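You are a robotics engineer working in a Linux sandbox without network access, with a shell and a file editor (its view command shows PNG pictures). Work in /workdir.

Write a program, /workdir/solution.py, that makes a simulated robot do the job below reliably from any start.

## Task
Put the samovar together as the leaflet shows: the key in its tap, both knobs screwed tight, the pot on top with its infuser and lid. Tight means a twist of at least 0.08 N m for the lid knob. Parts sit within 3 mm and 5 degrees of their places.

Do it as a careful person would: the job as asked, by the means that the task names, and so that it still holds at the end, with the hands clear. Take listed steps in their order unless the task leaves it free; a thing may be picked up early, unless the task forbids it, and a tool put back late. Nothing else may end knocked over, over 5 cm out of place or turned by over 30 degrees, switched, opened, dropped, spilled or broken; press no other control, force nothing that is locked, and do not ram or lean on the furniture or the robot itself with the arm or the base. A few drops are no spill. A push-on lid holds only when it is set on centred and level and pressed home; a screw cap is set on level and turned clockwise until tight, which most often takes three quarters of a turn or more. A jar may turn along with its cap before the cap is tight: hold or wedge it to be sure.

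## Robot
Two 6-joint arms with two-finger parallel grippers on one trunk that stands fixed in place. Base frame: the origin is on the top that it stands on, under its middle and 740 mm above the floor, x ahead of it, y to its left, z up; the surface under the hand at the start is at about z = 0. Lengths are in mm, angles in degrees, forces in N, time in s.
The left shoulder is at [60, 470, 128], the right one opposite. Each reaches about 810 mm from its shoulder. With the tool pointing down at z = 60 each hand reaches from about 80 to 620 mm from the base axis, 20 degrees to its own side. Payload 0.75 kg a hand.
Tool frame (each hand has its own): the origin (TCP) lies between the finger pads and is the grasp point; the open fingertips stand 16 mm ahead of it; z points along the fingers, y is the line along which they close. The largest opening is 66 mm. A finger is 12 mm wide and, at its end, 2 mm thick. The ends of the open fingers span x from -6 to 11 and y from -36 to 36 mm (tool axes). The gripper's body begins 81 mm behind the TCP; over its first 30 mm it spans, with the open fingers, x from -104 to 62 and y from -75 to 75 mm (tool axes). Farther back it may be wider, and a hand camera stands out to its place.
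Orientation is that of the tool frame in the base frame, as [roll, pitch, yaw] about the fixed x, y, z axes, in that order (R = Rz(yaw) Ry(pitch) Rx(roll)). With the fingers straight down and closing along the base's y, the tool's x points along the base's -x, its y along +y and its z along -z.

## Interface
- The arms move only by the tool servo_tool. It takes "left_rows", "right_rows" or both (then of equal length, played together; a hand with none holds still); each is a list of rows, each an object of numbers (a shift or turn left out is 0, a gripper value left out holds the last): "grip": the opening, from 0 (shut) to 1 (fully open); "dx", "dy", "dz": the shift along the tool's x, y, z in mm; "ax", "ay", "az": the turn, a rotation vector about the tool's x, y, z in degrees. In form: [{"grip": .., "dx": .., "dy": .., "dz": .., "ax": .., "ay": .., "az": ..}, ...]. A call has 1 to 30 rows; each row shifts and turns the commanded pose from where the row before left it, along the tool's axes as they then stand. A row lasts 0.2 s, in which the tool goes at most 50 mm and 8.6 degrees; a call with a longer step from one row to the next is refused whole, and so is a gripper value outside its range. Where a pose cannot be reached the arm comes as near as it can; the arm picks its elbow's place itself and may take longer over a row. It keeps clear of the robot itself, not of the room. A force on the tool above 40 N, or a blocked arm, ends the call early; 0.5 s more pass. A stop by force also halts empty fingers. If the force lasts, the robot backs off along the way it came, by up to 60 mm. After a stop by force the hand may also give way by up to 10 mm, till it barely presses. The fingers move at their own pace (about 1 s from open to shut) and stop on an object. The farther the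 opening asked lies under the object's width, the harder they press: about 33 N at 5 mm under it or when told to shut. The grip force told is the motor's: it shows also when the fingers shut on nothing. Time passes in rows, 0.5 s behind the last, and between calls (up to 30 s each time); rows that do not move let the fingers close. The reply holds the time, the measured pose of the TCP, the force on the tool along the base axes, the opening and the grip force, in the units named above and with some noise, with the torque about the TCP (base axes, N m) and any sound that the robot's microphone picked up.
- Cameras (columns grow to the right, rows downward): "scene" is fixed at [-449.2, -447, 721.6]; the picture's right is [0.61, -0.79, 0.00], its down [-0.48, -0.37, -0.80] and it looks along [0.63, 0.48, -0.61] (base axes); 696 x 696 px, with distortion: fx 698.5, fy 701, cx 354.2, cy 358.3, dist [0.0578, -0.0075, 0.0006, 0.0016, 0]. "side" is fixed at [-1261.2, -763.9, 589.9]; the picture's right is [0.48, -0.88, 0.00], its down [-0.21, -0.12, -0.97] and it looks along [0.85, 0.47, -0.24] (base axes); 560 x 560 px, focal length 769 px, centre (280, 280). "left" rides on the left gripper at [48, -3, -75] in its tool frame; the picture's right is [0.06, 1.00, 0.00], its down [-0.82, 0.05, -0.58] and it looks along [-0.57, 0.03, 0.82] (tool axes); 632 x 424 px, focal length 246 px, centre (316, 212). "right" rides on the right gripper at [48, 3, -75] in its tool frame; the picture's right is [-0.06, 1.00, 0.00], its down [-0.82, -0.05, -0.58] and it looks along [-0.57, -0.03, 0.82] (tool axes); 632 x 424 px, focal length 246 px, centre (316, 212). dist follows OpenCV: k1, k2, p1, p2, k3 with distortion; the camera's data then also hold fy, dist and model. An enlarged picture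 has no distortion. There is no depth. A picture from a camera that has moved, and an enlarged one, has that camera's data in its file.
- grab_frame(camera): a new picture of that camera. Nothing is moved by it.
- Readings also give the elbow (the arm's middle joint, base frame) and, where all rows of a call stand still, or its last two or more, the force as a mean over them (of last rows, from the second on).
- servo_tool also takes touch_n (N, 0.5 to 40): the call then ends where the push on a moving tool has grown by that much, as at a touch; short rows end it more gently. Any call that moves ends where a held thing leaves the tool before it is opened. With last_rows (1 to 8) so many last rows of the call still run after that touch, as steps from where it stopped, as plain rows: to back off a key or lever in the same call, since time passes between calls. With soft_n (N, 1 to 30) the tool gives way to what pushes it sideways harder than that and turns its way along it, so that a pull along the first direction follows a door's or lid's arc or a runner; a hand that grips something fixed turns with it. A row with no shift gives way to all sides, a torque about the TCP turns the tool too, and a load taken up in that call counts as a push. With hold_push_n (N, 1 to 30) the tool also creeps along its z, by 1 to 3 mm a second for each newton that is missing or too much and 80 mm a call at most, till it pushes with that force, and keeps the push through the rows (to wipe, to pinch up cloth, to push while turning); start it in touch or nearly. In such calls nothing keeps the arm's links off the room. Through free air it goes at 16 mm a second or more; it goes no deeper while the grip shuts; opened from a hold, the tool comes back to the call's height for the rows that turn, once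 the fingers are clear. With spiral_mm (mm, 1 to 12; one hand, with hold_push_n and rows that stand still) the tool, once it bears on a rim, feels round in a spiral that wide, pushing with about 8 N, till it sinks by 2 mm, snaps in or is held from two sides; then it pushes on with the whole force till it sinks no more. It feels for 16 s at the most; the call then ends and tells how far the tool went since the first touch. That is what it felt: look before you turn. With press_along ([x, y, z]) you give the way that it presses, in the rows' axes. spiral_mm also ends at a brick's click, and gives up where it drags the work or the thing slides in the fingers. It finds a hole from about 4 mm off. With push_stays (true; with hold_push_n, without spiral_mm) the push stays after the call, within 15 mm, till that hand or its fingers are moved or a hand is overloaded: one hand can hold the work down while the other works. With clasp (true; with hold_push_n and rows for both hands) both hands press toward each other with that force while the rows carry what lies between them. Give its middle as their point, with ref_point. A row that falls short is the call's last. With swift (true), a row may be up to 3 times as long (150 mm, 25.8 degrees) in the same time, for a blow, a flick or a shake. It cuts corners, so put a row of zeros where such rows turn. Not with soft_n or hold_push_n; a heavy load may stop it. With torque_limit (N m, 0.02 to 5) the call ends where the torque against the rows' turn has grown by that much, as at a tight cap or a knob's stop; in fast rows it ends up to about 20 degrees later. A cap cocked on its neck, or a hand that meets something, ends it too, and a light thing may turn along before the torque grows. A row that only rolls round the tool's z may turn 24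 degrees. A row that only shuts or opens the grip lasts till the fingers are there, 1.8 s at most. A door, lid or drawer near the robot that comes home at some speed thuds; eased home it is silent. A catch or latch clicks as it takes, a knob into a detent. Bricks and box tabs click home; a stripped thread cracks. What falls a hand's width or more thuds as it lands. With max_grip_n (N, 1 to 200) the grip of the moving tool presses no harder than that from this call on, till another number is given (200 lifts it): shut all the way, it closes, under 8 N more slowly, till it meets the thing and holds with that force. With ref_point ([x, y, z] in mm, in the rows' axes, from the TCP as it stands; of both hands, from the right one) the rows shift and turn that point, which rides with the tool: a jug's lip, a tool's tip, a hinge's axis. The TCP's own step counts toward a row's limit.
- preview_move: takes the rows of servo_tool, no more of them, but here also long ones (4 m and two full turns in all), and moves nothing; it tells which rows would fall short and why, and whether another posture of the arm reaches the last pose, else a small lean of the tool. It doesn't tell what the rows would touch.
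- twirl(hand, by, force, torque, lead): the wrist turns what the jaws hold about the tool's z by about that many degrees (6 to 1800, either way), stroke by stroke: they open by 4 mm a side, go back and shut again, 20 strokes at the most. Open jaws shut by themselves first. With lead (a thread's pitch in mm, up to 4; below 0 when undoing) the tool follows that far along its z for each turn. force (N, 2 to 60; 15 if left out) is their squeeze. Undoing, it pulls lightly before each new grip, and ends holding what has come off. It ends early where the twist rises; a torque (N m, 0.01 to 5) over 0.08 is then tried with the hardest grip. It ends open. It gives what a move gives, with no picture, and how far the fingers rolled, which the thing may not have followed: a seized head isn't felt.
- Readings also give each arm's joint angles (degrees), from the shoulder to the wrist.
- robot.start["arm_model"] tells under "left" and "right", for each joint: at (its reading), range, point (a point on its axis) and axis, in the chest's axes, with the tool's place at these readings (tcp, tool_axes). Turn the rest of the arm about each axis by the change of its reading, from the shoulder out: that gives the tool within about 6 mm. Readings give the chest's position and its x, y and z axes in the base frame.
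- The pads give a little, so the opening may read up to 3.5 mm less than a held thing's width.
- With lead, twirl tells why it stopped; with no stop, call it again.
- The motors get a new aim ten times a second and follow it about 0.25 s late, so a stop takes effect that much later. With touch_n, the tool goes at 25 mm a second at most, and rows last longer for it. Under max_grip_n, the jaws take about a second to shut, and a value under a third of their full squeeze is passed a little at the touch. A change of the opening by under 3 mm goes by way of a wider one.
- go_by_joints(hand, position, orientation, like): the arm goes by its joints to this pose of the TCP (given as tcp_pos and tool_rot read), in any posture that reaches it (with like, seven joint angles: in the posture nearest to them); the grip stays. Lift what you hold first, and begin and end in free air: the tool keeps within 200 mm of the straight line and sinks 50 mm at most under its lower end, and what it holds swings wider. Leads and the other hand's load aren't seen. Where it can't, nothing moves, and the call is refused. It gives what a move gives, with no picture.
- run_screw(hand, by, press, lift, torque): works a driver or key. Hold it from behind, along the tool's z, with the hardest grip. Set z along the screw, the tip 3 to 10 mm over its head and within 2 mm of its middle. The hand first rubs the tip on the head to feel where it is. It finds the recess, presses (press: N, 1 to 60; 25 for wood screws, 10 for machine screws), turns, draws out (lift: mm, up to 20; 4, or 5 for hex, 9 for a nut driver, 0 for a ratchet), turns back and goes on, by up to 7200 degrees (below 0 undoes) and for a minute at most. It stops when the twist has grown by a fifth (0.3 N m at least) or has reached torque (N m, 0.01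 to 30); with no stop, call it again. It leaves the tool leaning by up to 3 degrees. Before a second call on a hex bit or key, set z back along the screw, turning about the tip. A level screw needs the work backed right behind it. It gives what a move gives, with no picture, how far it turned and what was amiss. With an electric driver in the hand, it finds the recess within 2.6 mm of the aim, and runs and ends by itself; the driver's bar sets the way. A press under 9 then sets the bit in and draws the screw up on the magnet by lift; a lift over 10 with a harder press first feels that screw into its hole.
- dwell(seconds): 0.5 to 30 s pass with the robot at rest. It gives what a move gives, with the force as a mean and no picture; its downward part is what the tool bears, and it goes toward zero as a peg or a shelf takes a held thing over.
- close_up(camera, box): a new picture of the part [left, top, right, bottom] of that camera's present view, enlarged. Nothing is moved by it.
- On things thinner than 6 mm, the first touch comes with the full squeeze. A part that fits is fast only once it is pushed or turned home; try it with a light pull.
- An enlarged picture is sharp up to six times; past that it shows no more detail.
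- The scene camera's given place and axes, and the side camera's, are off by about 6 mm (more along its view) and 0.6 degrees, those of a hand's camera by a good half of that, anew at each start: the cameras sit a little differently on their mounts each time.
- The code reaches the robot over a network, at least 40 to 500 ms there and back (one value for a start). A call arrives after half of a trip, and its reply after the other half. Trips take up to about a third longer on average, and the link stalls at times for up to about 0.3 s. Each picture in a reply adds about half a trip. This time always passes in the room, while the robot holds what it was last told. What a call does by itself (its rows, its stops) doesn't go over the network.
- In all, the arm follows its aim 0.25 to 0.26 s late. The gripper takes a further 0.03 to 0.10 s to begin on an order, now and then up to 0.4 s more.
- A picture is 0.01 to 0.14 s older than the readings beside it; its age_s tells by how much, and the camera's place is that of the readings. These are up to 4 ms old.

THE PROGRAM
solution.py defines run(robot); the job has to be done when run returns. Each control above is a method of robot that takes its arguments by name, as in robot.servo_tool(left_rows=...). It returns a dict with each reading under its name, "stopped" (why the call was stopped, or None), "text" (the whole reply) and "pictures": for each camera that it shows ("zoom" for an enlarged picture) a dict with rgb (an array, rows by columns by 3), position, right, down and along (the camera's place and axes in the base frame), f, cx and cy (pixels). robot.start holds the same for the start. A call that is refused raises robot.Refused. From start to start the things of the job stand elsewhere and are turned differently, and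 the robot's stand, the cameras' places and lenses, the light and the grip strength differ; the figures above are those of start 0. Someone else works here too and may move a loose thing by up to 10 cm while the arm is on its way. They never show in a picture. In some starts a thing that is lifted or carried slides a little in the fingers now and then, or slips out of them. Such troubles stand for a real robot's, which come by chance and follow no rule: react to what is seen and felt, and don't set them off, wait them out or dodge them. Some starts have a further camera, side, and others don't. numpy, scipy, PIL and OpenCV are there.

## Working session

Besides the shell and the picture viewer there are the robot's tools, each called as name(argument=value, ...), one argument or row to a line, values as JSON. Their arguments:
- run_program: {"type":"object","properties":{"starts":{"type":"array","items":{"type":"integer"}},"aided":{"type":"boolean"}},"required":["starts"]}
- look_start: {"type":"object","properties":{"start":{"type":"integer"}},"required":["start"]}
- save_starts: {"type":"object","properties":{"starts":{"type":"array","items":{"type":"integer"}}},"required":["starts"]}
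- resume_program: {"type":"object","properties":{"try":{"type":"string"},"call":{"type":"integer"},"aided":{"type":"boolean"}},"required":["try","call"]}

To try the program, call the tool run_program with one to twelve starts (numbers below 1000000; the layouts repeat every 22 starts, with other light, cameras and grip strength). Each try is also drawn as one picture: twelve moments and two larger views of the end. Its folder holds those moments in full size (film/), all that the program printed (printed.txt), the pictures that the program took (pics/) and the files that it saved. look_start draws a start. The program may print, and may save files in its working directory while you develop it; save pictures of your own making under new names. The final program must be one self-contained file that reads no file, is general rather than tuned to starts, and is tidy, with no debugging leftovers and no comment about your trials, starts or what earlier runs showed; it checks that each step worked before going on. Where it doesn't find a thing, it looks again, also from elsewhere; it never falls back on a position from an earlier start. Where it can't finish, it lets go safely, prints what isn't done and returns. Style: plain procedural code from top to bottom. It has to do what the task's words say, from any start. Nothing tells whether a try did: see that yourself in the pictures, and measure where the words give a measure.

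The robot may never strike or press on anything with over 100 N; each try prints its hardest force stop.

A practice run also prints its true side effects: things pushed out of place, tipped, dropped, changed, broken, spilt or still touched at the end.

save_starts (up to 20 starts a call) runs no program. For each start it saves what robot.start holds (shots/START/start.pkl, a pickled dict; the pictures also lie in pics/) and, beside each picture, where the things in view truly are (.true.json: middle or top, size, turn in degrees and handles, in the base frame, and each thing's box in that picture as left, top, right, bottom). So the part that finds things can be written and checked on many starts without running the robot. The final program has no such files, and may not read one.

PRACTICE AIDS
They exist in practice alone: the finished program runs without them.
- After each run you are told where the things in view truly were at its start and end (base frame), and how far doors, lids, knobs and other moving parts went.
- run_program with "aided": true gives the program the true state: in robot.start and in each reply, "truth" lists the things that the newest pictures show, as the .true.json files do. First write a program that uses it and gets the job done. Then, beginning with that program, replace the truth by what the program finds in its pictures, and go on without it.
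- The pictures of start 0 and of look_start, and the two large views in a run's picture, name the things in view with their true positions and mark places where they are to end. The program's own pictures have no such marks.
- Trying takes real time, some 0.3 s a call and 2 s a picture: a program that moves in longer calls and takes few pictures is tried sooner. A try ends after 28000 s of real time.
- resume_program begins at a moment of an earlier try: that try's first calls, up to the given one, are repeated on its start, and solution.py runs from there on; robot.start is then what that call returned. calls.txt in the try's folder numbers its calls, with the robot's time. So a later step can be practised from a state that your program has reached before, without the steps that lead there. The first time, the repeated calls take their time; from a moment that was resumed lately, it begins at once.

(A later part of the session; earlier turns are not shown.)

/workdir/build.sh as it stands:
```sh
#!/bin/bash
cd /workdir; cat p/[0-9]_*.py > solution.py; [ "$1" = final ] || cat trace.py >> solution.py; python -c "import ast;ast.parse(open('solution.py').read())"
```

```bash
cd /workdir && ./build.sh && wc -l p/*.py solution.py && ls runs | tail -20
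```

```text
    78 p/1_geometry.py
   126 p/2_parts.py
   195 p/3_outline.py
   151 p/4_belief.py
   270 p/5_seeing.py
   235 p/6_moving.py
   516 p/7_job.py
  1648 solution.py
  3219 total
013_start0
014_start0
015_start0
016_start0
017_start0
018_start0
018_start6
019_start1
019_start10
019_start11
019_start12
019_start15
019_start16
019_start17
019_start2
019_start4
019_start7
019_start8
019_start9
020_start12
```

```bash
cd /workdir && cat p/7_job.py
```

```text
# ---------------------------------------------------------------- finding the parts

LOOSE = dict(left=('lid', 'key', 'left knob', 'right knob'), right=('pot', 'crown', 'pot lid', 'infuser'))
# Points on the left side of the table that are looked at in turn; those on the right mirror them.
SURVEY = [(170, 255), (75, 295), (70, 200), (250, 210), (190, 350), (140, 130), (300, 320), (300, 130), (0, 300)]


def survey(cell, hand, names):
    """Looks at place after place on the hand's side till these parts are found."""
    for x, y in SURVEY:
        if all(name in cell['pose'] for name in names) and cell[hand]['measured']:
            return
        goal = vantage(cell, hand, (x, y * SIDE[hand], 0), 250, (10, 0, 20, -10, 30))
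        if goal is not None:
            park(cell, OTHER[hand])
            travel(cell, hand, goal)
            cell[hand]['measured'] = cell[hand]['measured'] or look_at_fingers(cell, hand)
            spot(cell, hand, names)


def find_part(cell, name):
    """Searches the part's own side of the table and, if need be, the other one."""
    hand = 'left' if name in LOOSE['left'] else 'right'
    survey(cell, hand, LOOSE[hand])
    survey(cell, OTHER[hand], [name])
    if name not in cell['pose']:
        raise RuntimeError('it was not found')


def find_body(cell, hands):
    """Finds the samovar and its tap from above."""
    for x, y in ((250, 10), (200, 60), (300, -60), (200, -60), (300, 60)):
        for hand in hands:
            park(cell, OTHER[hand])
            goal = vantage(cell, hand, (x, y, 150), 290, (25, 35, 45))
            if goal is None:
                continue
            travel(cell, hand, goal)
            spot(cell, hand, ['body'])
            if 'body' in cell['pose']:
                if 'tap' not in cell['pose']:
                    set_thing(cell, 'tap', 'body', pose(PARTS['tap']['seat']), spread(0.4, 0.7, 0.7, 0.2, 0.2, 0.2))
                if look(cell, hand, 'tap'):
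                    return
                forget(cell, 'body')
    raise RuntimeError('the samovar was not found')


def measure_body(cell, hands):
    """Finds the samovar and looks at it from several sides, which also shows the errors of the arms' readings."""
    find_body(cell, hands)
    for hand in hands:
        park(cell, OTHER[hand])
        for bearing in (-30, 30):
            goal = vantage(cell, hand, moved(where(cell, 'body'), (0, -20, 120)), 250, (30, 40, 50), bearing)
            if goal is not None:
                travel(cell, hand, goal)
                for name in ('body', 'tap'):
                    look(cell, hand, name)


def look_round(cell, hand, name):
    """Makes sure that the neighbours of a loose part still stand where they were."""
    near = [other for other in LOOSE[hand] if other != name and cell['parent'].get(other, 'unknown') is None
            and share_visible(cell, hand, other) > 0.6]
    picture = photo(cell, hand) if near else None
    gone = [other for other in near
            if match_part(cell, hand, picture, other)[0] < GOOD_FIT and not look(cell, hand, other)]
    for other in gone:
        forget(cell, other)
    if gone:
        raise RuntimeError('things beside it have been moved')


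# ---------------------------------------------------------------- gripping

def nearer_hand(cell, name):
    return min(HANDS, key=lambda hand: np.linalg.norm(where(cell, name)[:3, 3] - cell[hand]['shoulder']))


def open_gap(name):
    return min(PARTS[name]['width'] + (9 if 'knob' in name else 14), FULL_GAP)


def grip_merit(cell, hand, name, T, grip, rise, cylinders):
    """How well a grip suits a part at T, going straight up and backing off: clear of things, easy for the joints."""
    fingers, own, merit = finger_points(open_gap(name)), np.array(bulk_at(name, T)), np.inf
    for tool in (T @ grip, pose((0, 0, rise)) @ T @ grip, T @ grip @ pose((0, 0, -55))):
        joints = joints_for(cell, hand, tool)
        margin = ease(cell, hand, joints)
        if margin < 0:
            return -np.inf
        space = min(room(cell, hand, joints, fingers, cylinders), room_round(moved(tool, HAND_POINTS), own))
        merit = min(merit, min(margin, 25) / 2.5 + min(space, 18) - 10 * max(4 - space, 0)
                    - abs(joints[3]) / 12 - abs(joints[5]) / 60)
    return merit


def plan_grip(cell, hand, name):
    """The tool's pose in the part's frame that suits both the part's present place and its seat best."""
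    part, here, seat = PARTS[name], where(cell, name), seat_of(cell, name)
    cylinders = obstacles(cell, hand, [name])
    azimuths = (90, 270) if name == 'key' else range(0, 360, 15)
    best, best_merit = None, -30
    for tilt in part['tilts']:
        for point in {part['grip'], (part['grip'][0], -part['grip'][1], part['grip'][2])}:
            grips = [pose(turn=(0, 0, a)) @ pointing(point, 0, tilt) @ pose(np.negative(part['pad'])) for a in azimuths]
            picks, places = [[grip_merit(cell, hand, name, T, grip, rise, cylinders) for grip in grips]
                             for T, rise in ((here, 45), (seat, part['entry'] + 25))]
            for grip, pick, place in zip(grips, picks, places):
                place = place if part['symmetry'] == 360 else max(places)
                merit = min(pick, place) + 0.3 * (pick + place) - max(tilt, -2 * tilt) / 6
                merit -= 15 * sum(np.linalg.norm(between(here @ grip, tool)) < 9 for tool in cell['failed'])
                if merit > best_merit:
                    best, best_merit = grip, merit
    if best is None:
        raise RuntimeError('no grip is in reach')
    return best


def plan_turn(cell, hand, name, seat):
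    """Of the headings that the held part may have on a seat, the one that suits the hand best."""
    part, cylinders, grip = PARTS[name], obstacles(cell, hand), inv(cell['pose'][name])
    turns = [pose(turn=(0, 0, angle)) for angle in range(0, 360, part['symmetry'] or 10)]
    merits = [grip_merit(cell, hand, name, seat @ turn, grip, part['entry'] + 25, cylinders) for turn in turns]
    return turns[np.argmax(merits)] if max(merits) > -45 else None


def holds(cell, hand, name):
    return abs(cell[hand]['gap'] - PARTS[name]['width'] + 1) < 3.5


def must_see(cell, hand, name):
    """Measures a part again, and gives up the place of a loose one if it has gone."""
    if look(cell, hand, name) is False:
        if cell['parent'][name] is None:
            forget(cell, name)
        raise RuntimeError('it is no longer where it was')


def take_hold(cell, hand, name, grip):
    """Closes in on a part, looking at it on the way, and shuts the fingers on it."""
    tool = pose()
    park(cell, OTHER[hand])
    cell['failed'].append(where(cell, name) @ grip)
    travel(cell, hand, where(cell, name) @ grip @ pose((0, 0, -55)))
    set_gap(cell, hand, open_gap(name))
    must_see(cell, hand, name)
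    if cell['parent'][name] is None:
        look_round(cell, hand, name)
    settle(cell, hand, where(cell, name) @ grip @ pose((0, 0, -45)), tool, 2, 10)
    cell['task'] = hand, name
    glide(cell, hand, where(cell, name) @ grip @ pose((0, 0, -22)))
    must_see(cell, hand, name)
    settle(cell, hand, where(cell, name) @ grip @ pose((0, 0, -18)), tool, 1.2, 6)
    glide(cell, hand, where(cell, name) @ grip @ pose((0, 0, -3)), 5)
    settle(cell, hand, where(cell, name) @ grip, tool, 0.7, 0.9)
    if np.linalg.norm(between(where(cell, hand), where(cell, name) @ grip)[:3]) > 5:
        raise RuntimeError('the fingers did not get to it')
    set_gap(cell, hand, 0)
    if not holds(cell, hand, name):
        raise RuntimeError('the grip missed')
    cell['failed'].pop()


def pick_up(cell, name):
    """Finds a part, grips it, lifts it and measures how it sits in the fingers."""
    find_part(cell, name)
    hand = nearer_hand(cell, name)
    park(cell, OTHER[hand])
    take_hold(cell, hand, name, plan_grip(cell, hand, name))
    if cell['parent'][name] is None:
        cell['home'][name] = where(cell, name)
        if name == 'key':
            set_thing(cell, 'holder', None, where(cell, name), spread(1, 1, 0.3, 0, 0, 0))
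    hand_over(cell, name, hand, held_doubt(name, 1))
    glide(cell, hand, pose((0, 0, 45)) @ where(cell, hand), 6)
    loosen(cell, hand, spread(0.02, 0.2, 0.2, 0.1, 0.2, 0.1))
    measure_load(cell, hand, name)


def measure_load(cell, hand, name):
    """Measures the part in the hand, allowing more and more for its having slid."""
    for scale in (0.3, 2, 4):
        loosen(cell, name, held_doubt(name, scale))
        if holds(cell, hand, name) and look(cell, hand, name):
            return
    raise RuntimeError('it is not seen in the hand')


# ---------------------------------------------------------------- setting down

def upright(T):
    return pose(T[:3, 3], (0, 0, heading(T)))


def seat_of(cell, name):
    """A part's place on its support: upright, with the samovar's heading, and as near its axis as may be."""
    part, body = PARTS[name], where(cell, 'body')
    place = moved(where(cell, part['support']), part['seat'])
    inward = (body[:3, 3] - place) * (1, 1, 0)
    return pose(place + unit(inward) * min(np.linalg.norm(inward), part.get('play', 0)), (0, 0, heading(body)))


def release_height(cell, name):
    """How far over its seat a part is let go: where the thread begins, or where the fingertips meet the pot."""
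    if name == 'infuser':
        tips = moved(inv(cell['pose'][name]), [(x, 0, 16) for x in (-1.4, 8.2)])
        return max(PARTS[name]['entry'] - tips[:, 2].min(), 0)
    return THREAD * ('knob' in name)


def lower(cell, hand, name, seat):
    """Lowers the part along its seat's axis till it rests on something; returns its height over the seat."""
    point, heights, pushes = cell['pose'][name], [], []
    for _ in range(70):
        miss = between(where(cell, hand) @ point, seat)
        heights.append(-miss[2])
        pushes.append(cell['reply'][hand + '_mean force'][2])
        stalled = sum(height - heights[-1] < 1.2 for height in heights[:-1])
        push = pushes[-1] - max(np.median(pushes), 2)
        if heights[-1] < -1.5 or stalled > (2 if heights[-1] < 1.5 else 4 if push > 0 else 8) or (stalled and push > 5):
            break
        miss *= 0.6
        miss[2] = -2
        steer(cell, hand, miss, point)
    return heights[-1]


def look_at_stack(cell, eye, name, enough):
    """Measures the two parts that bear a part."""
    support = PARTS[name]['support']
    return [look(cell, eye, below, enough) for below in (support, PARTS[support].get('support')) if below]


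def bring_home(cell, hand, name, turn):
    """Carries the held part over its seat and lowers it till it rests there."""
    entry = PARTS[name]['entry']

    def seat(up):
        return pose((0, 0, up)) @ seat_of(cell, name) @ turn

    def measure():
        measure_load(cell, hand, name)
        seen = look_at_stack(cell, OTHER[hand], name, 0.4) + look_at_stack(cell, hand, name, 0.3)
        if False in seen and True not in seen:
            forget(cell, 'body')
            raise RuntimeError('the samovar is no longer where it was')
        look(cell, OTHER[hand], name, 0.45)

    travel(cell, hand, seat(entry + 25) @ inv(cell['pose'][name]))
    for _ in range(3):
        measure()
        settle(cell, hand, seat(entry + 18), cell['pose'][name], 2, 8)
        glide(cell, hand, seat(entry + 7) @ inv(cell['pose'][name]), 4)
        measure()
        settle(cell, hand, seat(entry + 5), cell['pose'][name], 0.6, 2.5)
        height = lower(cell, hand, name, seat(release_height(cell, name)))
        loosen(cell, 'body', spread(0.5, 0.5, 0, 0, 0, 0.2))
        if height < (5 if name == 'infuser' else 2.5):
            return
        glide(cell, hand, seat(entry + 20) @ inv(cell['pose'][name]), 4)
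        loosen(cell, hand, PLAY / 4)
    raise RuntimeError('it did not go into its place')


def let_go(cell, hand, name):
    set_gap(cell, hand, open_gap(name))
    glide(cell, hand, where(cell, hand) @ pose((0, 0, -55)), 6)
    cell['task'] = None


def put_back(cell, hand, name):
    """Sets a held part down where it was taken from."""
    if name == 'key':
        home = where(cell, 'holder')
    else:
        home = cell['home'][name]
    home = home @ (pose() if (turn := plan_turn(cell, hand, name, home)) is None else turn)
    park(cell, OTHER[hand])
    travel(cell, hand, pose((0, 0, 40)) @ home @ inv(cell['pose'][name]))
    if name == 'key' and look(cell, hand, 'holder'):
        home[:3, 3] = where(cell, 'holder')[:3, 3]
    settle(cell, hand, pose((0, 0, 30)) @ home, cell['pose'][name], 0.8, 5)
    lower(cell, hand, name, pose((0, 0, -4)) @ home)
    hand_over(cell, name, None, held_doubt(name, 2))
    let_go(cell, hand, name)


def watch(cell, hand, name, seat):
    """Brings the other hand to where its camera sees the part go onto its seat."""
    other = OTHER[hand]
    points = moved(seat @ inv(cell['pose'][name]), np.r_[HAND_POINTS[::3], [(0, 0, 0)]])
    keep_off = [(x, y, 45, z - 40, z + 110) for x, y, z in points] + bulk_at(name, pose((0, 0, 30)) @ seat)
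    goal = vantage(cell, other, moved(seat, (0, 0, 15 + PARTS[name]['entry'])), 170 + PARTS[name]['size'],
                   (65, 55, 75, 45, 35), 0, keep_off)
    if goal is not None:
        travel(cell, other, goal)


def check_seat(cell, hand, name, seat):
    """Measures where a part has come to rest on its support, and whether that is its place."""
    part = PARTS[name]
    place = inv(where(cell, part['support'])) @ seat
    place = pose(place[:3, 3], (0, 0, heading(place) if part['symmetry'] else 0))
    set_thing(cell, name, part['support'], place, spread(2, 2, 2, 2, 2, 3 if part['symmetry'] else 0.01))
    loosen(cell, hand, PLAY / 4)
    for eye in (hand, OTHER[hand]):
        look(cell, eye, part['support'], 0.4)
    if not any([look(cell, eye, name) for eye in (hand, OTHER[hand])]):
        loosen(cell, name, spread(3, 3, 6, 8, 8, 8 if part['symmetry'] else 0))
        if not any([look(cell, eye, name) for eye in (hand, OTHER[hand])]):
            forget(cell, name)
            raise RuntimeError('it is not seen in its place')
    off = between(place, cell['pose'][name])
    if np.linalg.norm(off[:3]) > 3 or np.linalg.norm(off[3:]) > 4.5:
        raise RuntimeError('it does not sit right')


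def fit_part(cell, name):
    """Takes a part from where it is to its seat."""
    if cell['parent'].get(name) not in HANDS:
        pick_up(cell, name)
    hand = cell['parent'][name]
    turn = plan_turn(cell, hand, name, seat_of(cell, name))
    if turn is None:
        put_back(cell, hand, name)
        raise RuntimeError('it sat badly in the fingers')
    watch(cell, hand, name, seat_of(cell, name) @ turn)
    bring_home(cell, hand, name, turn)
    hand_over(cell, name, PARTS[name]['support'], np.zeros((6, 6)))
    let_go(cell, hand, name)
    check_seat(cell, hand, name, pose((0, 0, THREAD * ('knob' in name))) @ seat_of(cell, name) @ turn)


# ---------------------------------------------------------------- screwing the knobs on

TIGHT = 0.145  # N m beyond the friction of a free turn; the task asks for 0.08
ROLL = np.eye(6)[5]
LID_SHIFT = spread(0.7, 0.7, 0.1, 0.1, 0.1, 2)


def twist_felt(cell, hand):
    return -np.dot(cell['reply'][hand + '_wrist_torque'], read_tool(cell['reply'], hand)[:3, 2])


def roll_on(cell, hand, pace, free):
    """Rolls the wrist clockwise to its limit, degree by degree where the twist rises; True once the knob is tight."""
    arm, careful, felt = cell[hand], 0, [0, 0]
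    posture = arm_joints(arm, arm['command']) * (1 - ROLL)
    while arm['joints'][5] < HIGHEST[5] - 8 or (careful and arm['joints'][5] < HIGHEST[5]):
        roll = arm_joints(arm, arm['command'])[5]
        if careful:
            drive(cell, hand, [posture + (roll + 1) * ROLL] * 2)
            careful -= 1
            felt.append(twist_felt(cell, hand))
            if np.mean(felt[-3:]) > np.median(free) + TIGHT:
                return True
        else:
            angles = np.minimum(np.arange(roll + pace, HIGHEST[5] - 3 + pace, pace)[:29], HIGHEST[5] - 3)
            rows = [posture + angle * ROLL for angle in (*angles, angles[-1])]
            if drive(cell, hand, rows, torque_limit=0.07) or twist_felt(cell, hand) > np.median(free) + 0.08:
                careful = 25
            else:
                free.append(twist_felt(cell, hand))
    return False


def turn_stroke(cell, hand, pace, free):
    """One stroke of the wrist, pressing down so that the lid stays put; True once the knob is tight."""
    arm = cell[hand]
    relaxed = arm_joints(arm, arm['command'])
    steer(cell, hand, np.array([0, 0, 8, 0, 0, 0]), pose())
    tight = roll_on(cell, hand, pace, free)
    drive(cell, hand, [np.r_[relaxed[:5], arm['joints'][5]]] * 2)
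    return tight


def over_knob(cell, hand, name):
    """The upright tool pose on a knob with the wrist wound back as far as it goes."""
    grip = pointing(KNOB['grip'], 0, 0) @ pose((0, 0, -11))
    tools = [pose(where(cell, name)[:3, 3], (0, 0, turn)) @ grip for turn in range(0, 360, 5)]
    return min(tools, key=lambda tool: (joints_for(cell, hand, tool)[5] - LOWEST[5] - 4) % 360)


def grip_again(cell, hand, name):
    """Opens, winds the wrist back, measures the knob and shuts on it again."""
    arm = cell[hand]
    set_gap(cell, hand, open_gap(name))
    joints = arm_joints(arm, arm['command'])
    wound = np.r_[joints[:5], joints_for(cell, hand, over_knob(cell, hand, name))[5]]
    drive(cell, hand, [*np.linspace(joints, wound, int(abs(wound - joints)[5] / 8) + 3), wound, wound])
    loosen(cell, hand, PLAY)
    loosen(cell, 'lid', LID_SHIFT / 4)
    loosen(cell, name, spread(0, 0, 0.7, 0, 0, 0))
    must_see(cell, hand, name)
    look(cell, hand, 'lid', 0.2)
    settle(cell, hand, over_knob(cell, hand, name), pose(), 1, 1.2)
    set_gap(cell, hand, 0)
    if not holds(cell, hand, name):
        raise RuntimeError('the grip missed')


def look_at_lid(cell, hand):
    """Measures the lid, its knobs and the samovar from one place above them."""
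    goal = vantage(cell, hand, moved(where(cell, 'lid'), (0, -10, 0)), 215, (25, 15, 35))
    if goal is not None:
        travel(cell, hand, goal)
    loosen(cell, hand, PLAY)
    loosen(cell, 'lid', LID_SHIFT)
    for name in ('body', 'tap', 'lid', 'left knob', 'right knob'):
        if rides_on(cell, name, 'body'):
            look(cell, hand, name, 0.25)


def screw_tight(cell, name):
    """Screws a knob that stands on its stud down, stroke by stroke, more slowly as it nears the lid."""
    if cell['parent'].get(name) != 'lid':
        fit_part(cell, name)
    hand, free = nearer_hand(cell, name), [0.04]
    set_thing(cell, name, 'lid', pose((0, 0, THREAD / 2)) @ pose(PARTS[name]['seat']), spread(0.3, 0.3, 2, 1, 1, 0.01))
    take_hold(cell, hand, name, inv(where(cell, name)) @ over_knob(cell, hand, name))
    for pace in (8, 8, 8, 5, 3, 3, 3, 3):
        if turn_stroke(cell, hand, pace, free):
            let_go(cell, hand, name)
            look_at_lid(cell, hand)
            check_seat(cell, hand, name, seat_of(cell, name))
            return
        grip_again(cell, hand, name)
    raise RuntimeError('it does not get tight')


def square_lid(cell, name):
    """Where the lid has turned along with a knob, turns it back by its chimney."""
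    hand = max(HANDS, key=lambda hand: -abs(where(cell, hand)[1, 3] - where(cell, name)[1, 3]))
    for _ in range(3):
        if abs(heading(cell['pose'][name])) < 2.2:
            return
        take_hold(cell, hand, name, plan_grip(cell, hand, name))
        point = inv(where(cell, hand)) @ where(cell, name)
        for _ in range(4):
            steer(cell, hand, between(where(cell, hand) @ point, seat_of(cell, name)) * (0.7, 0.7, 0, 0, 0, 0.8), point)
        set_thing(cell, name, 'body', pose(PARTS[name]['seat']), LID_SHIFT)
        let_go(cell, hand, name)
        look_at_lid(cell, hand)
    if abs(heading(cell['pose'][name])) > 4:
        raise RuntimeError('it stays turned')


# ---------------------------------------------------------------- the job

STEPS = [(fit_part, 'key'), (fit_part, 'lid'), (square_lid, 'lid'),
         (fit_part, 'left knob'), (screw_tight, 'left knob'), (square_lid, 'lid'),
         (fit_part, 'right knob'), (screw_tight, 'right knob'), (square_lid, 'lid'),
         (fit_part, 'crown'), (fit_part, 'pot'), (fit_part, 'infuser'), (fit_part, 'pot lid')]


def recover(cell):
    """After a mishap: keeps a part that is still held, else opens the hand and draws it back."""
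    if cell['task'] is None:
        return
    hand, name = cell['task']
    loosen(cell, hand, PLAY)
    if cell['parent'].get(name) == hand:
        set_gap(cell, hand, 0)
        if holds(cell, hand, name):
            return
        forget(cell, name)
    let_go(cell, hand, name)


def prepare(cell):
    """Finds whatever is not known: the parts on both sides, and the samovar."""
    for hand in HANDS:
        if not cell[hand]['measured']:
            park(cell, hand)
            survey(cell, hand, LOOSE[hand])
    if 'body' not in cell['pose']:
        measure_body(cell, [hand for hand in HANDS if not len(held_points(cell, hand))])


def attempt(cell, step, name, tries):
    """Does a step, recovering from its mishaps; True if it is done."""
    for _ in range(tries):
        try:
            recover(cell)
            step(cell, name)
            return True
        except (RuntimeError, cell['robot'].Refused) as trouble:
            print(f'{name}: {trouble}')
    return False


def withdraw(cell, hand):
    """Puts down whatever the hand holds and takes it out of the way."""
    for name in parts_known(cell):
        if cell['parent'][name] == hand:
            put_back(cell, hand, name)
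    park(cell, hand)


def run(robot):
    cell, to_do = new_cell(robot), list(STEPS)

    def next_step(cell, name):
        prepare(cell)
        to_do[0][0](cell, name)

    while to_do and attempt(cell, next_step, to_do[0][1], 5):
        del to_do[0]
    for hand in HANDS:
        attempt(cell, withdraw, hand, 3)
    if to_do:
        print('Not done:', ', '.join(dict.fromkeys(name for _, name in to_do)))
    else:
        print('The samovar is put together.')
```

run_program(
  starts=[4,7,9,12,15,16,17,18,19,20,21,3],
  aided=true,
)

```text
start 4: the program ran to its end; ended at 1598 s after 908 calls; force stops 0; side effects: none; picture: runs/021_start4/film.png
truly, at the start (base frame, mm): brass samovar middle [205.0, 24.0, 92.0], turned -91.0 degrees; tap key middle [37.0, 233.0, 38.0], turned -87.0 degrees; samovar lid middle [183.0, 297.0, 26.0], turned -87.0 degrees; samovar crown middle [94.0, -283.0, 24.0], turned -89.0 degrees; flowered samovar pot middle [255.0, -246.0, 44.0], turned -89.0 degrees; tea infuser middle [147.0, -189.0, 26.0], turned -89.0 degrees; china pot lid middle [183.0, -314.0, 21.0], turned -89.0 degrees; lid knob middle [45.0, 348.0, 18.0], turned -87.0 degrees; lid knob middle [48.0, 293.0, 18.0], turned -87.0 degrees; samovar leaflet middle [467.0, 244.0, 133.0], turned -81.0 degrees; green tray middle [133.0, 294.0, 15.0], turned -87.0 degrees; green tray middle [173.0, -246.0, 7.0], turned -89.0 degrees
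truly, at the end (base frame, mm): brass samovar middle [206.0, 25.0, 92.0], turned -90.0 degrees; tap key middle [126.0, 24.0, 110.0], turned 90.0 degrees; samovar lid middle [242.0, 25.0, 198.0], turned -91.0 degrees; samovar crown middle [243.0, 25.0, 217.0], turned -173.0 degrees; flowered samovar pot middle [207.0, -241.0, 46.0], turned -95.0 degrees; tea infuser middle [132.0, -185.0, 26.0], turned -89.0 degrees; china pot lid middle [182.0, -316.0, 21.0], turned -87.0 degrees; lid knob middle [241.0, -31.0, 200.0], turned 92.0 degrees; lid knob middle [244.0, 81.0, 200.0], turned -60.0 degrees; green tray middle [133.0, 294.0, 15.0], turned -87.0 degrees; green tray middle [173.0, -246.0, 7.0], turned -89.0 degrees; samovar leaflet middle [467.0, 244.0, 133.0], turned -81.0 degrees
lid: stopped in row 10 (left hand): the held thing left the tool; the commanded pose is now the measured one
pot: stopped in row 10 (right hand): the held thing left the tool; the commanded pose is now the measured one
pot: it was not found
pot: it was not found
pot: it was not found
pot: it was not found
Not done: pot, infuser, pot lid

start 7: the program ran to its end; ended at 1109 s after 589 calls; force stops 0; side effects: none; picture: runs/021_start7/film.png
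truly, at the start (base frame, mm): brass samovar middle [210.0, 9.0, 92.0], turned -90.0 degrees; tap key middle [34.0, 204.0, 38.0], turned -81.0 degrees; samovar lid middle [174.0, 281.0, 26.0], turned -81.0 degrees; samovar crown middle [78.0, -270.0, 24.0], turned -94.0 degrees; flowered samovar pot middle [242.0, -248.0, 44.0], turned -94.0 degrees; tea infuser middle [139.0, -181.0, 26.0], turned -94.0 degrees; china pot lid middle [164.0, -309.0, 21.0], turned -94.0 degrees; lid knob middle [32.0, 320.0, 18.0], turned -81.0 degrees; lid knob middle [40.0, 266.0, 18.0], turned -81.0 degrees; samovar leaflet middle [504.0, 319.0, 133.0], turned -78.0 degrees; green tray middle [160.0, -241.0, 7.0], turned -94.0 degrees; green tray middle [125.0, 274.0, 15.0], turned -81.0 degrees
truly, at the end (base frame, mm): brass samovar middle [211.0, 9.0, 92.0], turned -91.0 degrees; tap key middle [132.0, 10.0, 110.0], turned 89.0 degrees; samovar lid middle [247.0, 7.0, 198.0], turned -92.0 degrees; samovar crown middle [247.0, 7.0, 217.0], turned -154.0 degrees; flowered samovar pot middle [247.0, 5.0, 260.0], turned -90.0 degrees; tea infuser middle [248.0, 7.0, 280.0], turned 21.0 degrees; china pot lid middle [247.0, 7.0, 312.0], turned -175.0 degrees; lid knob middle [245.0, -49.0, 200.0], turned 88.0 degrees; lid knob middle [248.0, 63.0, 200.0], turned -52.0 degrees; green tray middle [160.0, -241.0, 7.0], turned -94.0 degrees; green tray middle [125.0, 275.0, 15.0], turned -82.0 degrees; samovar leaflet middle [504.0, 319.0, 133.0], turned -78.0 degrees
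The samovar is put together.

start 9: the program ran to its end; ended at 1309 s after 648 calls; force stops 0; side effects: none; picture: runs/021_start9/film.png
truly, at the start (base frame, mm): brass samovar middle [216.0, -11.0, 92.0], turned -91.0 degrees; tap key middle [53.0, 210.0, 38.0], turned -81.0 degrees; samovar lid middle [192.0, 287.0, 26.0], turned -81.0 degrees; samovar crown middle [78.0, -308.0, 24.0], turned -83.0 degrees; flowered samovar pot middle [235.0, -255.0, 44.0], turned -83.0 degrees; tea infuser middle [122.0, -209.0, 26.0], turned -83.0 degrees; china pot lid middle [169.0, -330.0, 21.0], turned -83.0 degrees; lid knob middle [50.0, 326.0, 18.0], turned -81.0 degrees; lid knob middle [58.0, 272.0, 18.0], turned -81.0 degrees; green tray middle [153.0, -263.0, 7.0], turned -83.0 degrees; green tray middle [143.0, 280.0, 15.0], turned -81.0 degrees; samovar leaflet middle [480.0, 324.0, 133.0], turned -95.0 degrees
truly, at the end (base frame, mm): brass samovar middle [216.0, -11.0, 92.0], turned -91.0 degrees; tap key middle [136.0, -10.0, 110.0], turned 89.0 degrees; samovar lid middle [253.0, -12.0, 198.0], turned -91.0 degrees; samovar crown middle [253.0, -13.0, 217.0], turned 138.0 degrees; flowered samovar pot middle [252.0, -12.0, 260.0], turned -91.0 degrees; tea infuser middle [252.0, -12.0, 280.0], turned 18.0 degrees; china pot lid middle [252.0, -12.0, 312.0], turned 37.0 degrees; lid knob middle [252.0, -68.0, 200.0], turned 98.0 degrees; lid knob middle [254.0, 44.0, 200.0], turned -140.0 degrees; green tray middle [143.0, 280.0, 15.0], turned -81.0 degrees; green tray middle [153.0, -263.0, 7.0], turned -83.0 degrees; samovar leaflet middle [480.0, 324.0, 133.0], turned -95.0 degrees
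left knob: it is no longer where it was
The samovar is put together.

start 12: the program ran to its end; ended at 565 s after 333 calls; force stops 0; side effects: none; picture: runs/021_start12/film.png
truly, at the start (base frame, mm): brass samovar middle [203.0, 32.0, 92.0], turned -87.0 degrees; tap key middle [41.0, 237.0, 38.0], turned -91.0 degrees; samovar lid middle [192.0, 290.0, 26.0], turned -91.0 degrees; samovar crown middle [83.0, -281.0, 24.0], turned -85.0 degrees; flowered samovar pot middle [241.0, -233.0, 44.0], turned -85.0 degrees; tea infuser middle [129.0, -183.0, 26.0], turned -85.0 degrees; china pot lid middle [173.0, -306.0, 21.0], turned -85.0 degrees; lid knob middle [58.0, 352.0, 18.0], turned -91.0 degrees; lid knob middle [57.0, 297.0, 18.0], turned -91.0 degrees; samovar leaflet middle [488.0, 336.0, 133.0], turned -87.0 degrees; green tray middle [142.0, 291.0, 15.0], turned -91.0 degrees; green tray middle [159.0, -239.0, 7.0], turned -85.0 degrees
truly, at the end (base frame, mm): brass samovar middle [203.0, 32.0, 92.0], turned -87.0 degrees; tap key middle [124.0, 28.0, 110.0], turned 93.0 degrees; samovar lid middle [240.0, 35.0, 198.0], turned -87.0 degrees; samovar crown middle [83.0, -281.0, 24.0], turned -85.0 degrees; flowered samovar pot middle [241.0, -233.0, 44.0], turned -85.0 degrees; tea infuser middle [129.0, -183.0, 26.0], turned -85.0 degrees; china pot lid middle [173.0, -306.0, 21.0], turned -85.0 degrees; lid knob middle [59.0, 355.0, 18.0], turned -91.0 degrees; lid knob middle [238.0, 91.0, 200.0], turned -56.0 degrees; green tray middle [143.0, 294.0, 15.0], turned -91.0 degrees; green tray middle [159.0, -239.0, 7.0], turned -85.0 degrees; samovar leaflet middle [488.0, 336.0, 133.0], turned -87.0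 degrees
right knob: a pose was out of reach
right knob: a pose was out of reach
right knob: a pose was out of reach
right knob: a pose was out of reach
right knob: a pose was out of reach
Not done: right knob, lid, crown, pot, infuser, pot lid

start 15: the program ran to its end; ended at 1286 s after 704 calls; force stops 0; side effects: none; picture: runs/021_start15/film.png
truly, at the start (base frame, mm): brass samovar middle [197.0, -2.0, 92.0], turned -94.0 degrees; tap key middle [36.0, 228.0, 38.0], turned -93.0 degrees; samovar lid middle [188.0, 276.0, 26.0], turned -93.0 degrees; samovar crown middle [90.0, -305.0, 24.0], turned -85.0 degrees; flowered samovar pot middle [249.0, -258.0, 44.0], turned -85.0 degrees; tea infuser middle [137.0, -208.0, 26.0], turned -85.0 degrees; china pot lid middle [180.0, -331.0, 21.0], turned -85.0 degrees; lid knob middle [56.0, 342.0, 18.0], turned -93.0 degrees; lid knob middle [53.0, 287.0, 18.0], turned -93.0 degrees; samovar leaflet middle [505.0, 268.0, 133.0], turned -101.0 degrees; green tray middle [167.0, -264.0, 7.0], turned -85.0 degrees; green tray middle [138.0, 279.0, 15.0], turned -93.0 degrees
truly, at the end (base frame, mm): brass samovar middle [199.0, -3.0, 92.0], turned -96.0 degrees; tap key middle [120.0, 5.0, 110.0], turned 84.0 degrees; samovar lid middle [235.0, -6.0, 198.0], turned -97.0 degrees; samovar crown middle [234.0, -6.0, 217.0], turned 167.0 degrees; flowered samovar pot middle [232.0, -7.0, 260.0], turned -96.0 degrees; tea infuser middle [233.0, -6.0, 280.0], turned 30.0 degrees; china pot lid middle [233.0, -5.0, 312.0], turned -170.0 degrees; lid knob middle [228.0, -62.0, 200.0], turned 71.0 degrees; lid knob middle [241.0, 50.0, 200.0], turned -69.0 degrees; green tray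 middle [167.0, -264.0, 7.0], turned -85.0 degrees; green tray middle [138.0, 280.0, 15.0], turned -93.0 degrees; samovar leaflet middle [505.0, 268.0, 133.0], turned -101.0 degrees
The samovar is put together.

start 16: the program ran to its end; ended at 1049 s after 660 calls; force stops 0; side effects: none; picture: runs/021_start16/film.png
truly, at the start (base frame, mm): brass samovar middle [202.0, 37.0, 92.0], turned -91.0 degrees; tap key middle [59.0, 234.0, 38.0], turned -89.0 degrees; samovar lid middle [208.0, 293.0, 26.0], turned -89.0 degrees; samovar crown middle [93.0, -321.0, 24.0], turned -76.0 degrees; flowered samovar pot middle [242.0, -248.0, 44.0], turned -76.0 degrees; tea infuser middle [124.0, -217.0, 26.0], turned -76.0 degrees; china pot lid middle [187.0, -331.0, 21.0], turned -76.0 degrees; lid knob middle [71.0, 350.0, 18.0], turned -89.0 degrees; lid knob middle [73.0, 295.0, 18.0], turned -89.0 degrees; samovar leaflet middle [505.0, 251.0, 133.0], turned -82.0 degrees; green tray middle [158.0, 292.0, 15.0], turned -89.0 degrees; green tray middle [162.0, -267.0, 7.0], turned -76.0 degrees
truly, at the end (base frame, mm): brass samovar middle [202.0, 37.0, 92.0], turned -91.0 degrees; tap key middle [123.0, 39.0, 110.0], turned 89.0 degrees; samovar lid middle [239.0, 37.0, 198.0], turned -94.0 degrees; samovar crown middle [239.0, 38.0, 217.0], turned 133.0 degrees; flowered samovar pot middle [238.0, 38.0, 260.0], turned -93.0 degrees; tea infuser middle [239.0, 40.0, 280.0], turned 23.0 degrees; china pot lid middle [240.0, 41.0, 312.0], turned -137.0 degrees; lid knob middle [235.0, -19.0, 200.0], turned 44.0 degrees; lid knob middle [243.0, 93.0, 200.0], turned -67.0 degrees; green tray middle [162.0, -267.0, 7.0], turned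 -76.0 degrees; green tray middle [158.0, 293.0, 15.0], turned -89.0 degrees; samovar leaflet middle [505.0, 251.0, 133.0], turned -82.0 degrees
right knob: it is no longer where it was
The samovar is put together.

start 17: the program ran to its end; ended at 1080 s after 677 calls; force stops 0; side effects: none; picture: runs/021_start17/film.png
truly, at the start (base frame, mm): brass samovar middle [233.0, 2.0, 92.0], turned -92.0 degrees; tap key middle [36.0, 234.0, 38.0], turned -95.0 degrees; samovar lid middle [190.0, 277.0, 26.0], turned -95.0 degrees; samovar crown middle [112.0, -308.0, 24.0], turned -87.0 degrees; flowered samovar pot middle [272.0, -267.0, 44.0], turned -87.0 degrees; tea infuser middle [163.0, -213.0, 26.0], turned -87.0 degrees; china pot lid middle [201.0, -337.0, 21.0], turned -87.0 degrees; lid knob middle [60.0, 348.0, 18.0], turned -95.0 degrees; lid knob middle [55.0, 293.0, 18.0], turned -95.0 degrees; samovar leaflet middle [491.0, 334.0, 133.0], turned -85.0 degrees; green tray middle [190.0, -269.0, 7.0], turned -87.0 degrees; green tray middle [140.0, 281.0, 15.0], turned -95.0 degrees
truly, at the end (base frame, mm): brass samovar middle [233.0, 2.0, 92.0], turned -92.0 degrees; tap key middle [153.0, 4.0, 110.0], turned -92.0 degrees; samovar lid middle [271.0, 1.0, 198.0], turned -94.0 degrees; samovar crown middle [271.0, 0.0, 217.0], turned -167.0 degrees; flowered samovar pot middle [272.0, -3.0, 260.0], turned -93.0 degrees; tea infuser middle [272.0, -2.0, 280.0], turned 26.0 degrees; china pot lid middle [272.0, -3.0, 312.0], turned 41.0 degrees; lid knob middle [267.0, -55.0, 200.0], turned 87.0 degrees; lid knob middle [274.0, 57.0, 200.0], turned -69.0 degrees; green tray middle [190.0, -269.0, 7.0], turned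 -87.0 degrees; green tray middle [140.0, 282.0, 15.0], turned -95.0 degrees; samovar leaflet middle [491.0, 334.0, 133.0], turned -85.0 degrees
The samovar is put together.

start 18: the program ran to its end; ended at 1198 s after 767 calls; force stops 0; side effects: none; picture: runs/021_start18/film.png
truly, at the start (base frame, mm): brass samovar middle [197.0, 28.0, 92.0], turned -86.0 degrees; tap key middle [77.0, 229.0, 38.0], turned -88.0 degrees; samovar lid middle [226.0, 289.0, 26.0], turned -88.0 degrees; samovar crown middle [92.0, -282.0, 24.0], turned -88.0 degrees; flowered samovar pot middle [253.0, -243.0, 44.0], turned -88.0 degrees; tea infuser middle [144.0, -187.0, 26.0], turned -88.0 degrees; china pot lid middle [181.0, -312.0, 21.0], turned -88.0 degrees; lid knob middle [89.0, 344.0, 18.0], turned -88.0 degrees; lid knob middle [91.0, 290.0, 18.0], turned -88.0 degrees; samovar leaflet middle [502.0, 238.0, 133.0], turned -85.0 degrees; green tray middle [176.0, 287.0, 15.0], turned -88.0 degrees; green tray middle [171.0, -244.0, 7.0], turned -88.0 degrees
truly, at the end (base frame, mm): brass samovar middle [197.0, 28.0, 92.0], turned -86.0 degrees; tap key middle [118.0, 22.0, 110.0], turned -86.0 degrees; samovar lid middle [233.0, 31.0, 198.0], turned -95.0 degrees; samovar crown middle [233.0, 32.0, 217.0], turned -167.0 degrees; flowered samovar pot middle [233.0, 31.0, 260.0], turned -87.0 degrees; tea infuser middle [233.0, 33.0, 280.0], turned 8.0 degrees; china pot lid middle [233.0, 32.0, 312.0], turned 25.0 degrees; lid knob middle [228.0, -25.0, 200.0], turned 58.0 degrees; lid knob middle [239.0, 87.0, 200.0], turned -93.0 degrees; green tray middle [176.0, 288.0, 15.0], turned -88.0 degrees; green tray middle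 [171.0, -244.0, 7.0], turned -88.0 degrees; samovar leaflet middle [502.0, 238.0, 133.0], turned -85.0 degrees
right knob: it does not sit right
right knob: it is no longer where it was
right knob: it does not sit right
right knob: it does not sit right
The samovar is put together.

start 19: the program ran to its end; ended at 961 s after 626 calls; force stops 0; side effects: none; picture: runs/021_start19/film.png
truly, at the start (base frame, mm): brass samovar middle [223.0, -6.0, 92.0], turned -89.0 degrees; tap key middle [26.0, 219.0, 38.0], turned -100.0 degrees; samovar lid middle [184.0, 246.0, 26.0], turned -100.0 degrees; samovar crown middle [77.0, -298.0, 24.0], turned -88.0 degrees; flowered samovar pot middle [238.0, -261.0, 44.0], turned -88.0 degrees; tea infuser middle [130.0, -204.0, 26.0], turned -88.0 degrees; china pot lid middle [166.0, -329.0, 21.0], turned -88.0 degrees; lid knob middle [62.0, 329.0, 18.0], turned -100.0 degrees; lid knob middle [52.0, 275.0, 18.0], turned -100.0 degrees; green tray middle [156.0, -261.0, 7.0], turned -88.0 degrees; green tray middle [134.0, 255.0, 15.0], turned -100.0 degrees; samovar leaflet middle [446.0, 355.0, 133.0], turned -82.0 degrees
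truly, at the end (base frame, mm): brass samovar middle [223.0, -6.0, 92.0], turned -89.0 degrees; tap key middle [144.0, -9.0, 110.0], turned 91.0 degrees; samovar lid middle [260.0, -4.0, 198.0], turned -88.0 degrees; samovar crown middle [261.0, -3.0, 217.0], turned -17.0 degrees; flowered samovar pot middle [262.0, -4.0, 260.0], turned -89.0 degrees; tea infuser middle [261.0, -2.0, 280.0], turned 15.0 degrees; china pot lid middle [261.0, -3.0, 312.0], turned 47.0 degrees; lid knob middle [262.0, -60.0, 200.0], turned 74.0 degrees; lid knob middle [258.0, 52.0, 200.0], turned -68.0 degrees; green tray middle [156.0, -261.0, 7.0], turned -88.0 degrees; green tray middle [135.0, 256.0, 15.0], turned -101.0 degrees; samovar leaflet middle [446.0, 355.0, 133.0], turned -82.0 degrees
The samovar is put together.

start 20: the program ran to its end; ended at 920 s after 602 calls; force stops 0; side effects: none; picture: runs/021_start20/film.png
truly, at the start (base frame, mm): brass samovar middle [226.0, -7.0, 92.0], turned -88.0 degrees; tap key middle [48.0, 233.0, 38.0], turned -102.0 degrees; samovar lid middle [206.0, 255.0, 26.0], turned -102.0 degrees; samovar crown middle [76.0, -316.0, 24.0], turned -79.0 degrees; flowered samovar pot middle [229.0, -253.0, 44.0], turned -79.0 degrees; tea infuser middle [113.0, -214.0, 26.0], turned -79.0 degrees; china pot lid middle [168.0, -332.0, 21.0], turned -79.0 degrees; lid knob middle [87.0, 342.0, 18.0], turned -102.0 degrees; lid knob middle [76.0, 289.0, 18.0], turned -102.0 degrees; green tray middle [158.0, 265.0, 15.0], turned -102.0 degrees; green tray middle [148.0, -267.0, 7.0], turned -79.0 degrees; samovar leaflet middle [520.0, 260.0, 133.0], turned -99.0 degrees
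truly, at the end (base frame, mm): brass samovar middle [228.0, -8.0, 92.0], turned -87.0 degrees; tap key middle [148.0, -12.0, 110.0], turned 94.0 degrees; samovar lid middle [273.0, -1.0, 202.0], turned -52.0 degrees; samovar crown middle [76.0, -316.0, 24.0], turned -79.0 degrees; flowered samovar pot middle [229.0, -253.0, 44.0], turned -79.0 degrees; tea infuser middle [113.0, -214.0, 26.0], turned -79.0 degrees; china pot lid middle [168.0, -332.0, 21.0], turned -79.0 degrees; lid knob middle [238.0, 43.0, 203.0], turned 96.0 degrees; lid knob middle [307.0, -45.0, 206.0], turned 23.0 degrees; green tray middle [158.0, 266.0, 15.0], turned -103.0 degrees; green tray middle [148.0, -267.0, 7.0], turned -79.0 degrees; samovar leaflet middle [520.0, 260.0, 133.0], turned -99.0 degrees
key: stopped in row 8 (left hand): the held thing left the tool; the commanded pose is now the measured one
left knob: it does not sit right
right knob: stopped in row 6 (right hand): the held thing left the tool; the commanded pose is now the measured one
right knob: it is no longer where it was
right knob: it is no longer where it was
right knob: it is no longer where it was
right knob: it is no longer where it was
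Not done: right knob, lid, crown, pot, infuser, pot lid

start 21: the program ran to its end; ended at 976 s after 601 calls; force stops 0; side effects: none; picture: runs/021_start21/film.png
truly, at the start (base frame, mm): brass samovar middle [200.0, 8.0, 92.0], turned -90.0 degrees; tap key middle [60.0, 229.0, 38.0], turned -91.0 degrees; samovar lid middle [211.0, 281.0, 26.0], turned -91.0 degrees; samovar crown middle [80.0, -305.0, 24.0], turned -83.0 degrees; flowered samovar pot middle [237.0, -253.0, 44.0], turned -83.0 degrees; tea infuser middle [124.0, -207.0, 26.0], turned -83.0 degrees; china pot lid middle [171.0, -328.0, 21.0], turned -83.0 degrees; lid knob middle [77.0, 344.0, 18.0], turned -91.0 degrees; lid knob middle [76.0, 289.0, 18.0], turned -91.0 degrees; green tray middle [156.0, -261.0, 7.0], turned -83.0 degrees; green tray middle [161.0, 282.0, 15.0], turned -91.0 degrees; samovar leaflet middle [515.0, 332.0, 133.0], turned -96.0 degrees
truly, at the end (base frame, mm): brass samovar middle [200.0, 8.0, 92.0], turned -90.0 degrees; tap key middle [121.0, 8.0, 110.0], turned -90.0 degrees; samovar lid middle [236.0, 8.0, 198.0], turned -91.0 degrees; samovar crown middle [235.0, 9.0, 217.0], turned -6.0 degrees; flowered samovar pot middle [235.0, 9.0, 260.0], turned -92.0 degrees; tea infuser middle [235.0, 10.0, 280.0], turned 161.0 degrees; china pot lid middle [235.0, 11.0, 312.0], turned -164.0 degrees; lid knob middle [234.0, -48.0, 200.0], turned 78.0 degrees; lid knob middle [237.0, 64.0, 200.0], turned -72.0 degrees; green tray middle [161.0, 284.0, 15.0], turned -91.0 degrees; green tray middle [155.0, -261.0, 7.0], turned -83.0 degrees; samovar leaflet middle [515.0, 332.0, 133.0], turned -96.0 degrees
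The samovar is put together.

start 3: the program ran to its end; ended at 626 s after 355 calls; force stops 0; side effects: none; picture: runs/021_start3/film.png
truly, at the start (base frame, mm): brass samovar middle [199.0, 10.0, 92.0], turned -84.0 degrees; tap key middle [45.0, 218.0, 38.0], turned -82.0 degrees; samovar lid middle [186.0, 294.0, 26.0], turned -82.0 degrees; samovar crown middle [92.0, -278.0, 24.0], turned -89.0 degrees; flowered samovar pot middle [253.0, -241.0, 44.0], turned -89.0 degrees; tea infuser middle [145.0, -184.0, 26.0], turned -89.0 degrees; china pot lid middle [180.0, -309.0, 21.0], turned -89.0 degrees; lid knob middle [44.0, 334.0, 18.0], turned -82.0 degrees; lid knob middle [52.0, 280.0, 18.0], turned -82.0 degrees; samovar leaflet middle [475.0, 322.0, 133.0], turned -98.0 degrees; green tray middle [171.0, -242.0, 7.0], turned -89.0 degrees; green tray middle [136.0, 287.0, 15.0], turned -82.0 degrees
truly, at the end (base frame, mm): brass samovar middle [199.0, 10.0, 92.0], turned -84.0 degrees; tap key middle [59.0, -49.0, 9.0], turned -119.0 degrees; samovar lid middle [186.0, 295.0, 26.0], turned -82.0 degrees; samovar crown middle [92.0, -278.0, 24.0], turned -89.0 degrees; flowered samovar pot middle [253.0, -241.0, 44.0], turned -89.0 degrees; tea infuser middle [145.0, -184.0, 26.0], turned -89.0 degrees; china pot lid middle [180.0, -309.0, 21.0], turned -89.0 degrees; lid knob middle [44.0, 336.0, 18.0], turned -82.0 degrees; lid knob middle [52.0, 281.0, 18.0], turned -82.0 degrees; green tray middle [171.0, -242.0, 7.0], turned -89.0 degrees; green tray middle [137.0, 288.0, 15.0], turned -82.0 degrees; samovar leaflet middle [475.0, 322.0, 133.0], turned -98.0 degrees
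key: stopped in row 27 (left hand): the held thing left the tool; the commanded pose is now the measured one
key: it was not found
key: it was not found
key: it was not found
key: it was not found
Not done: key, lid, left knob, right knob, crown, pot, infuser, pot lid
```

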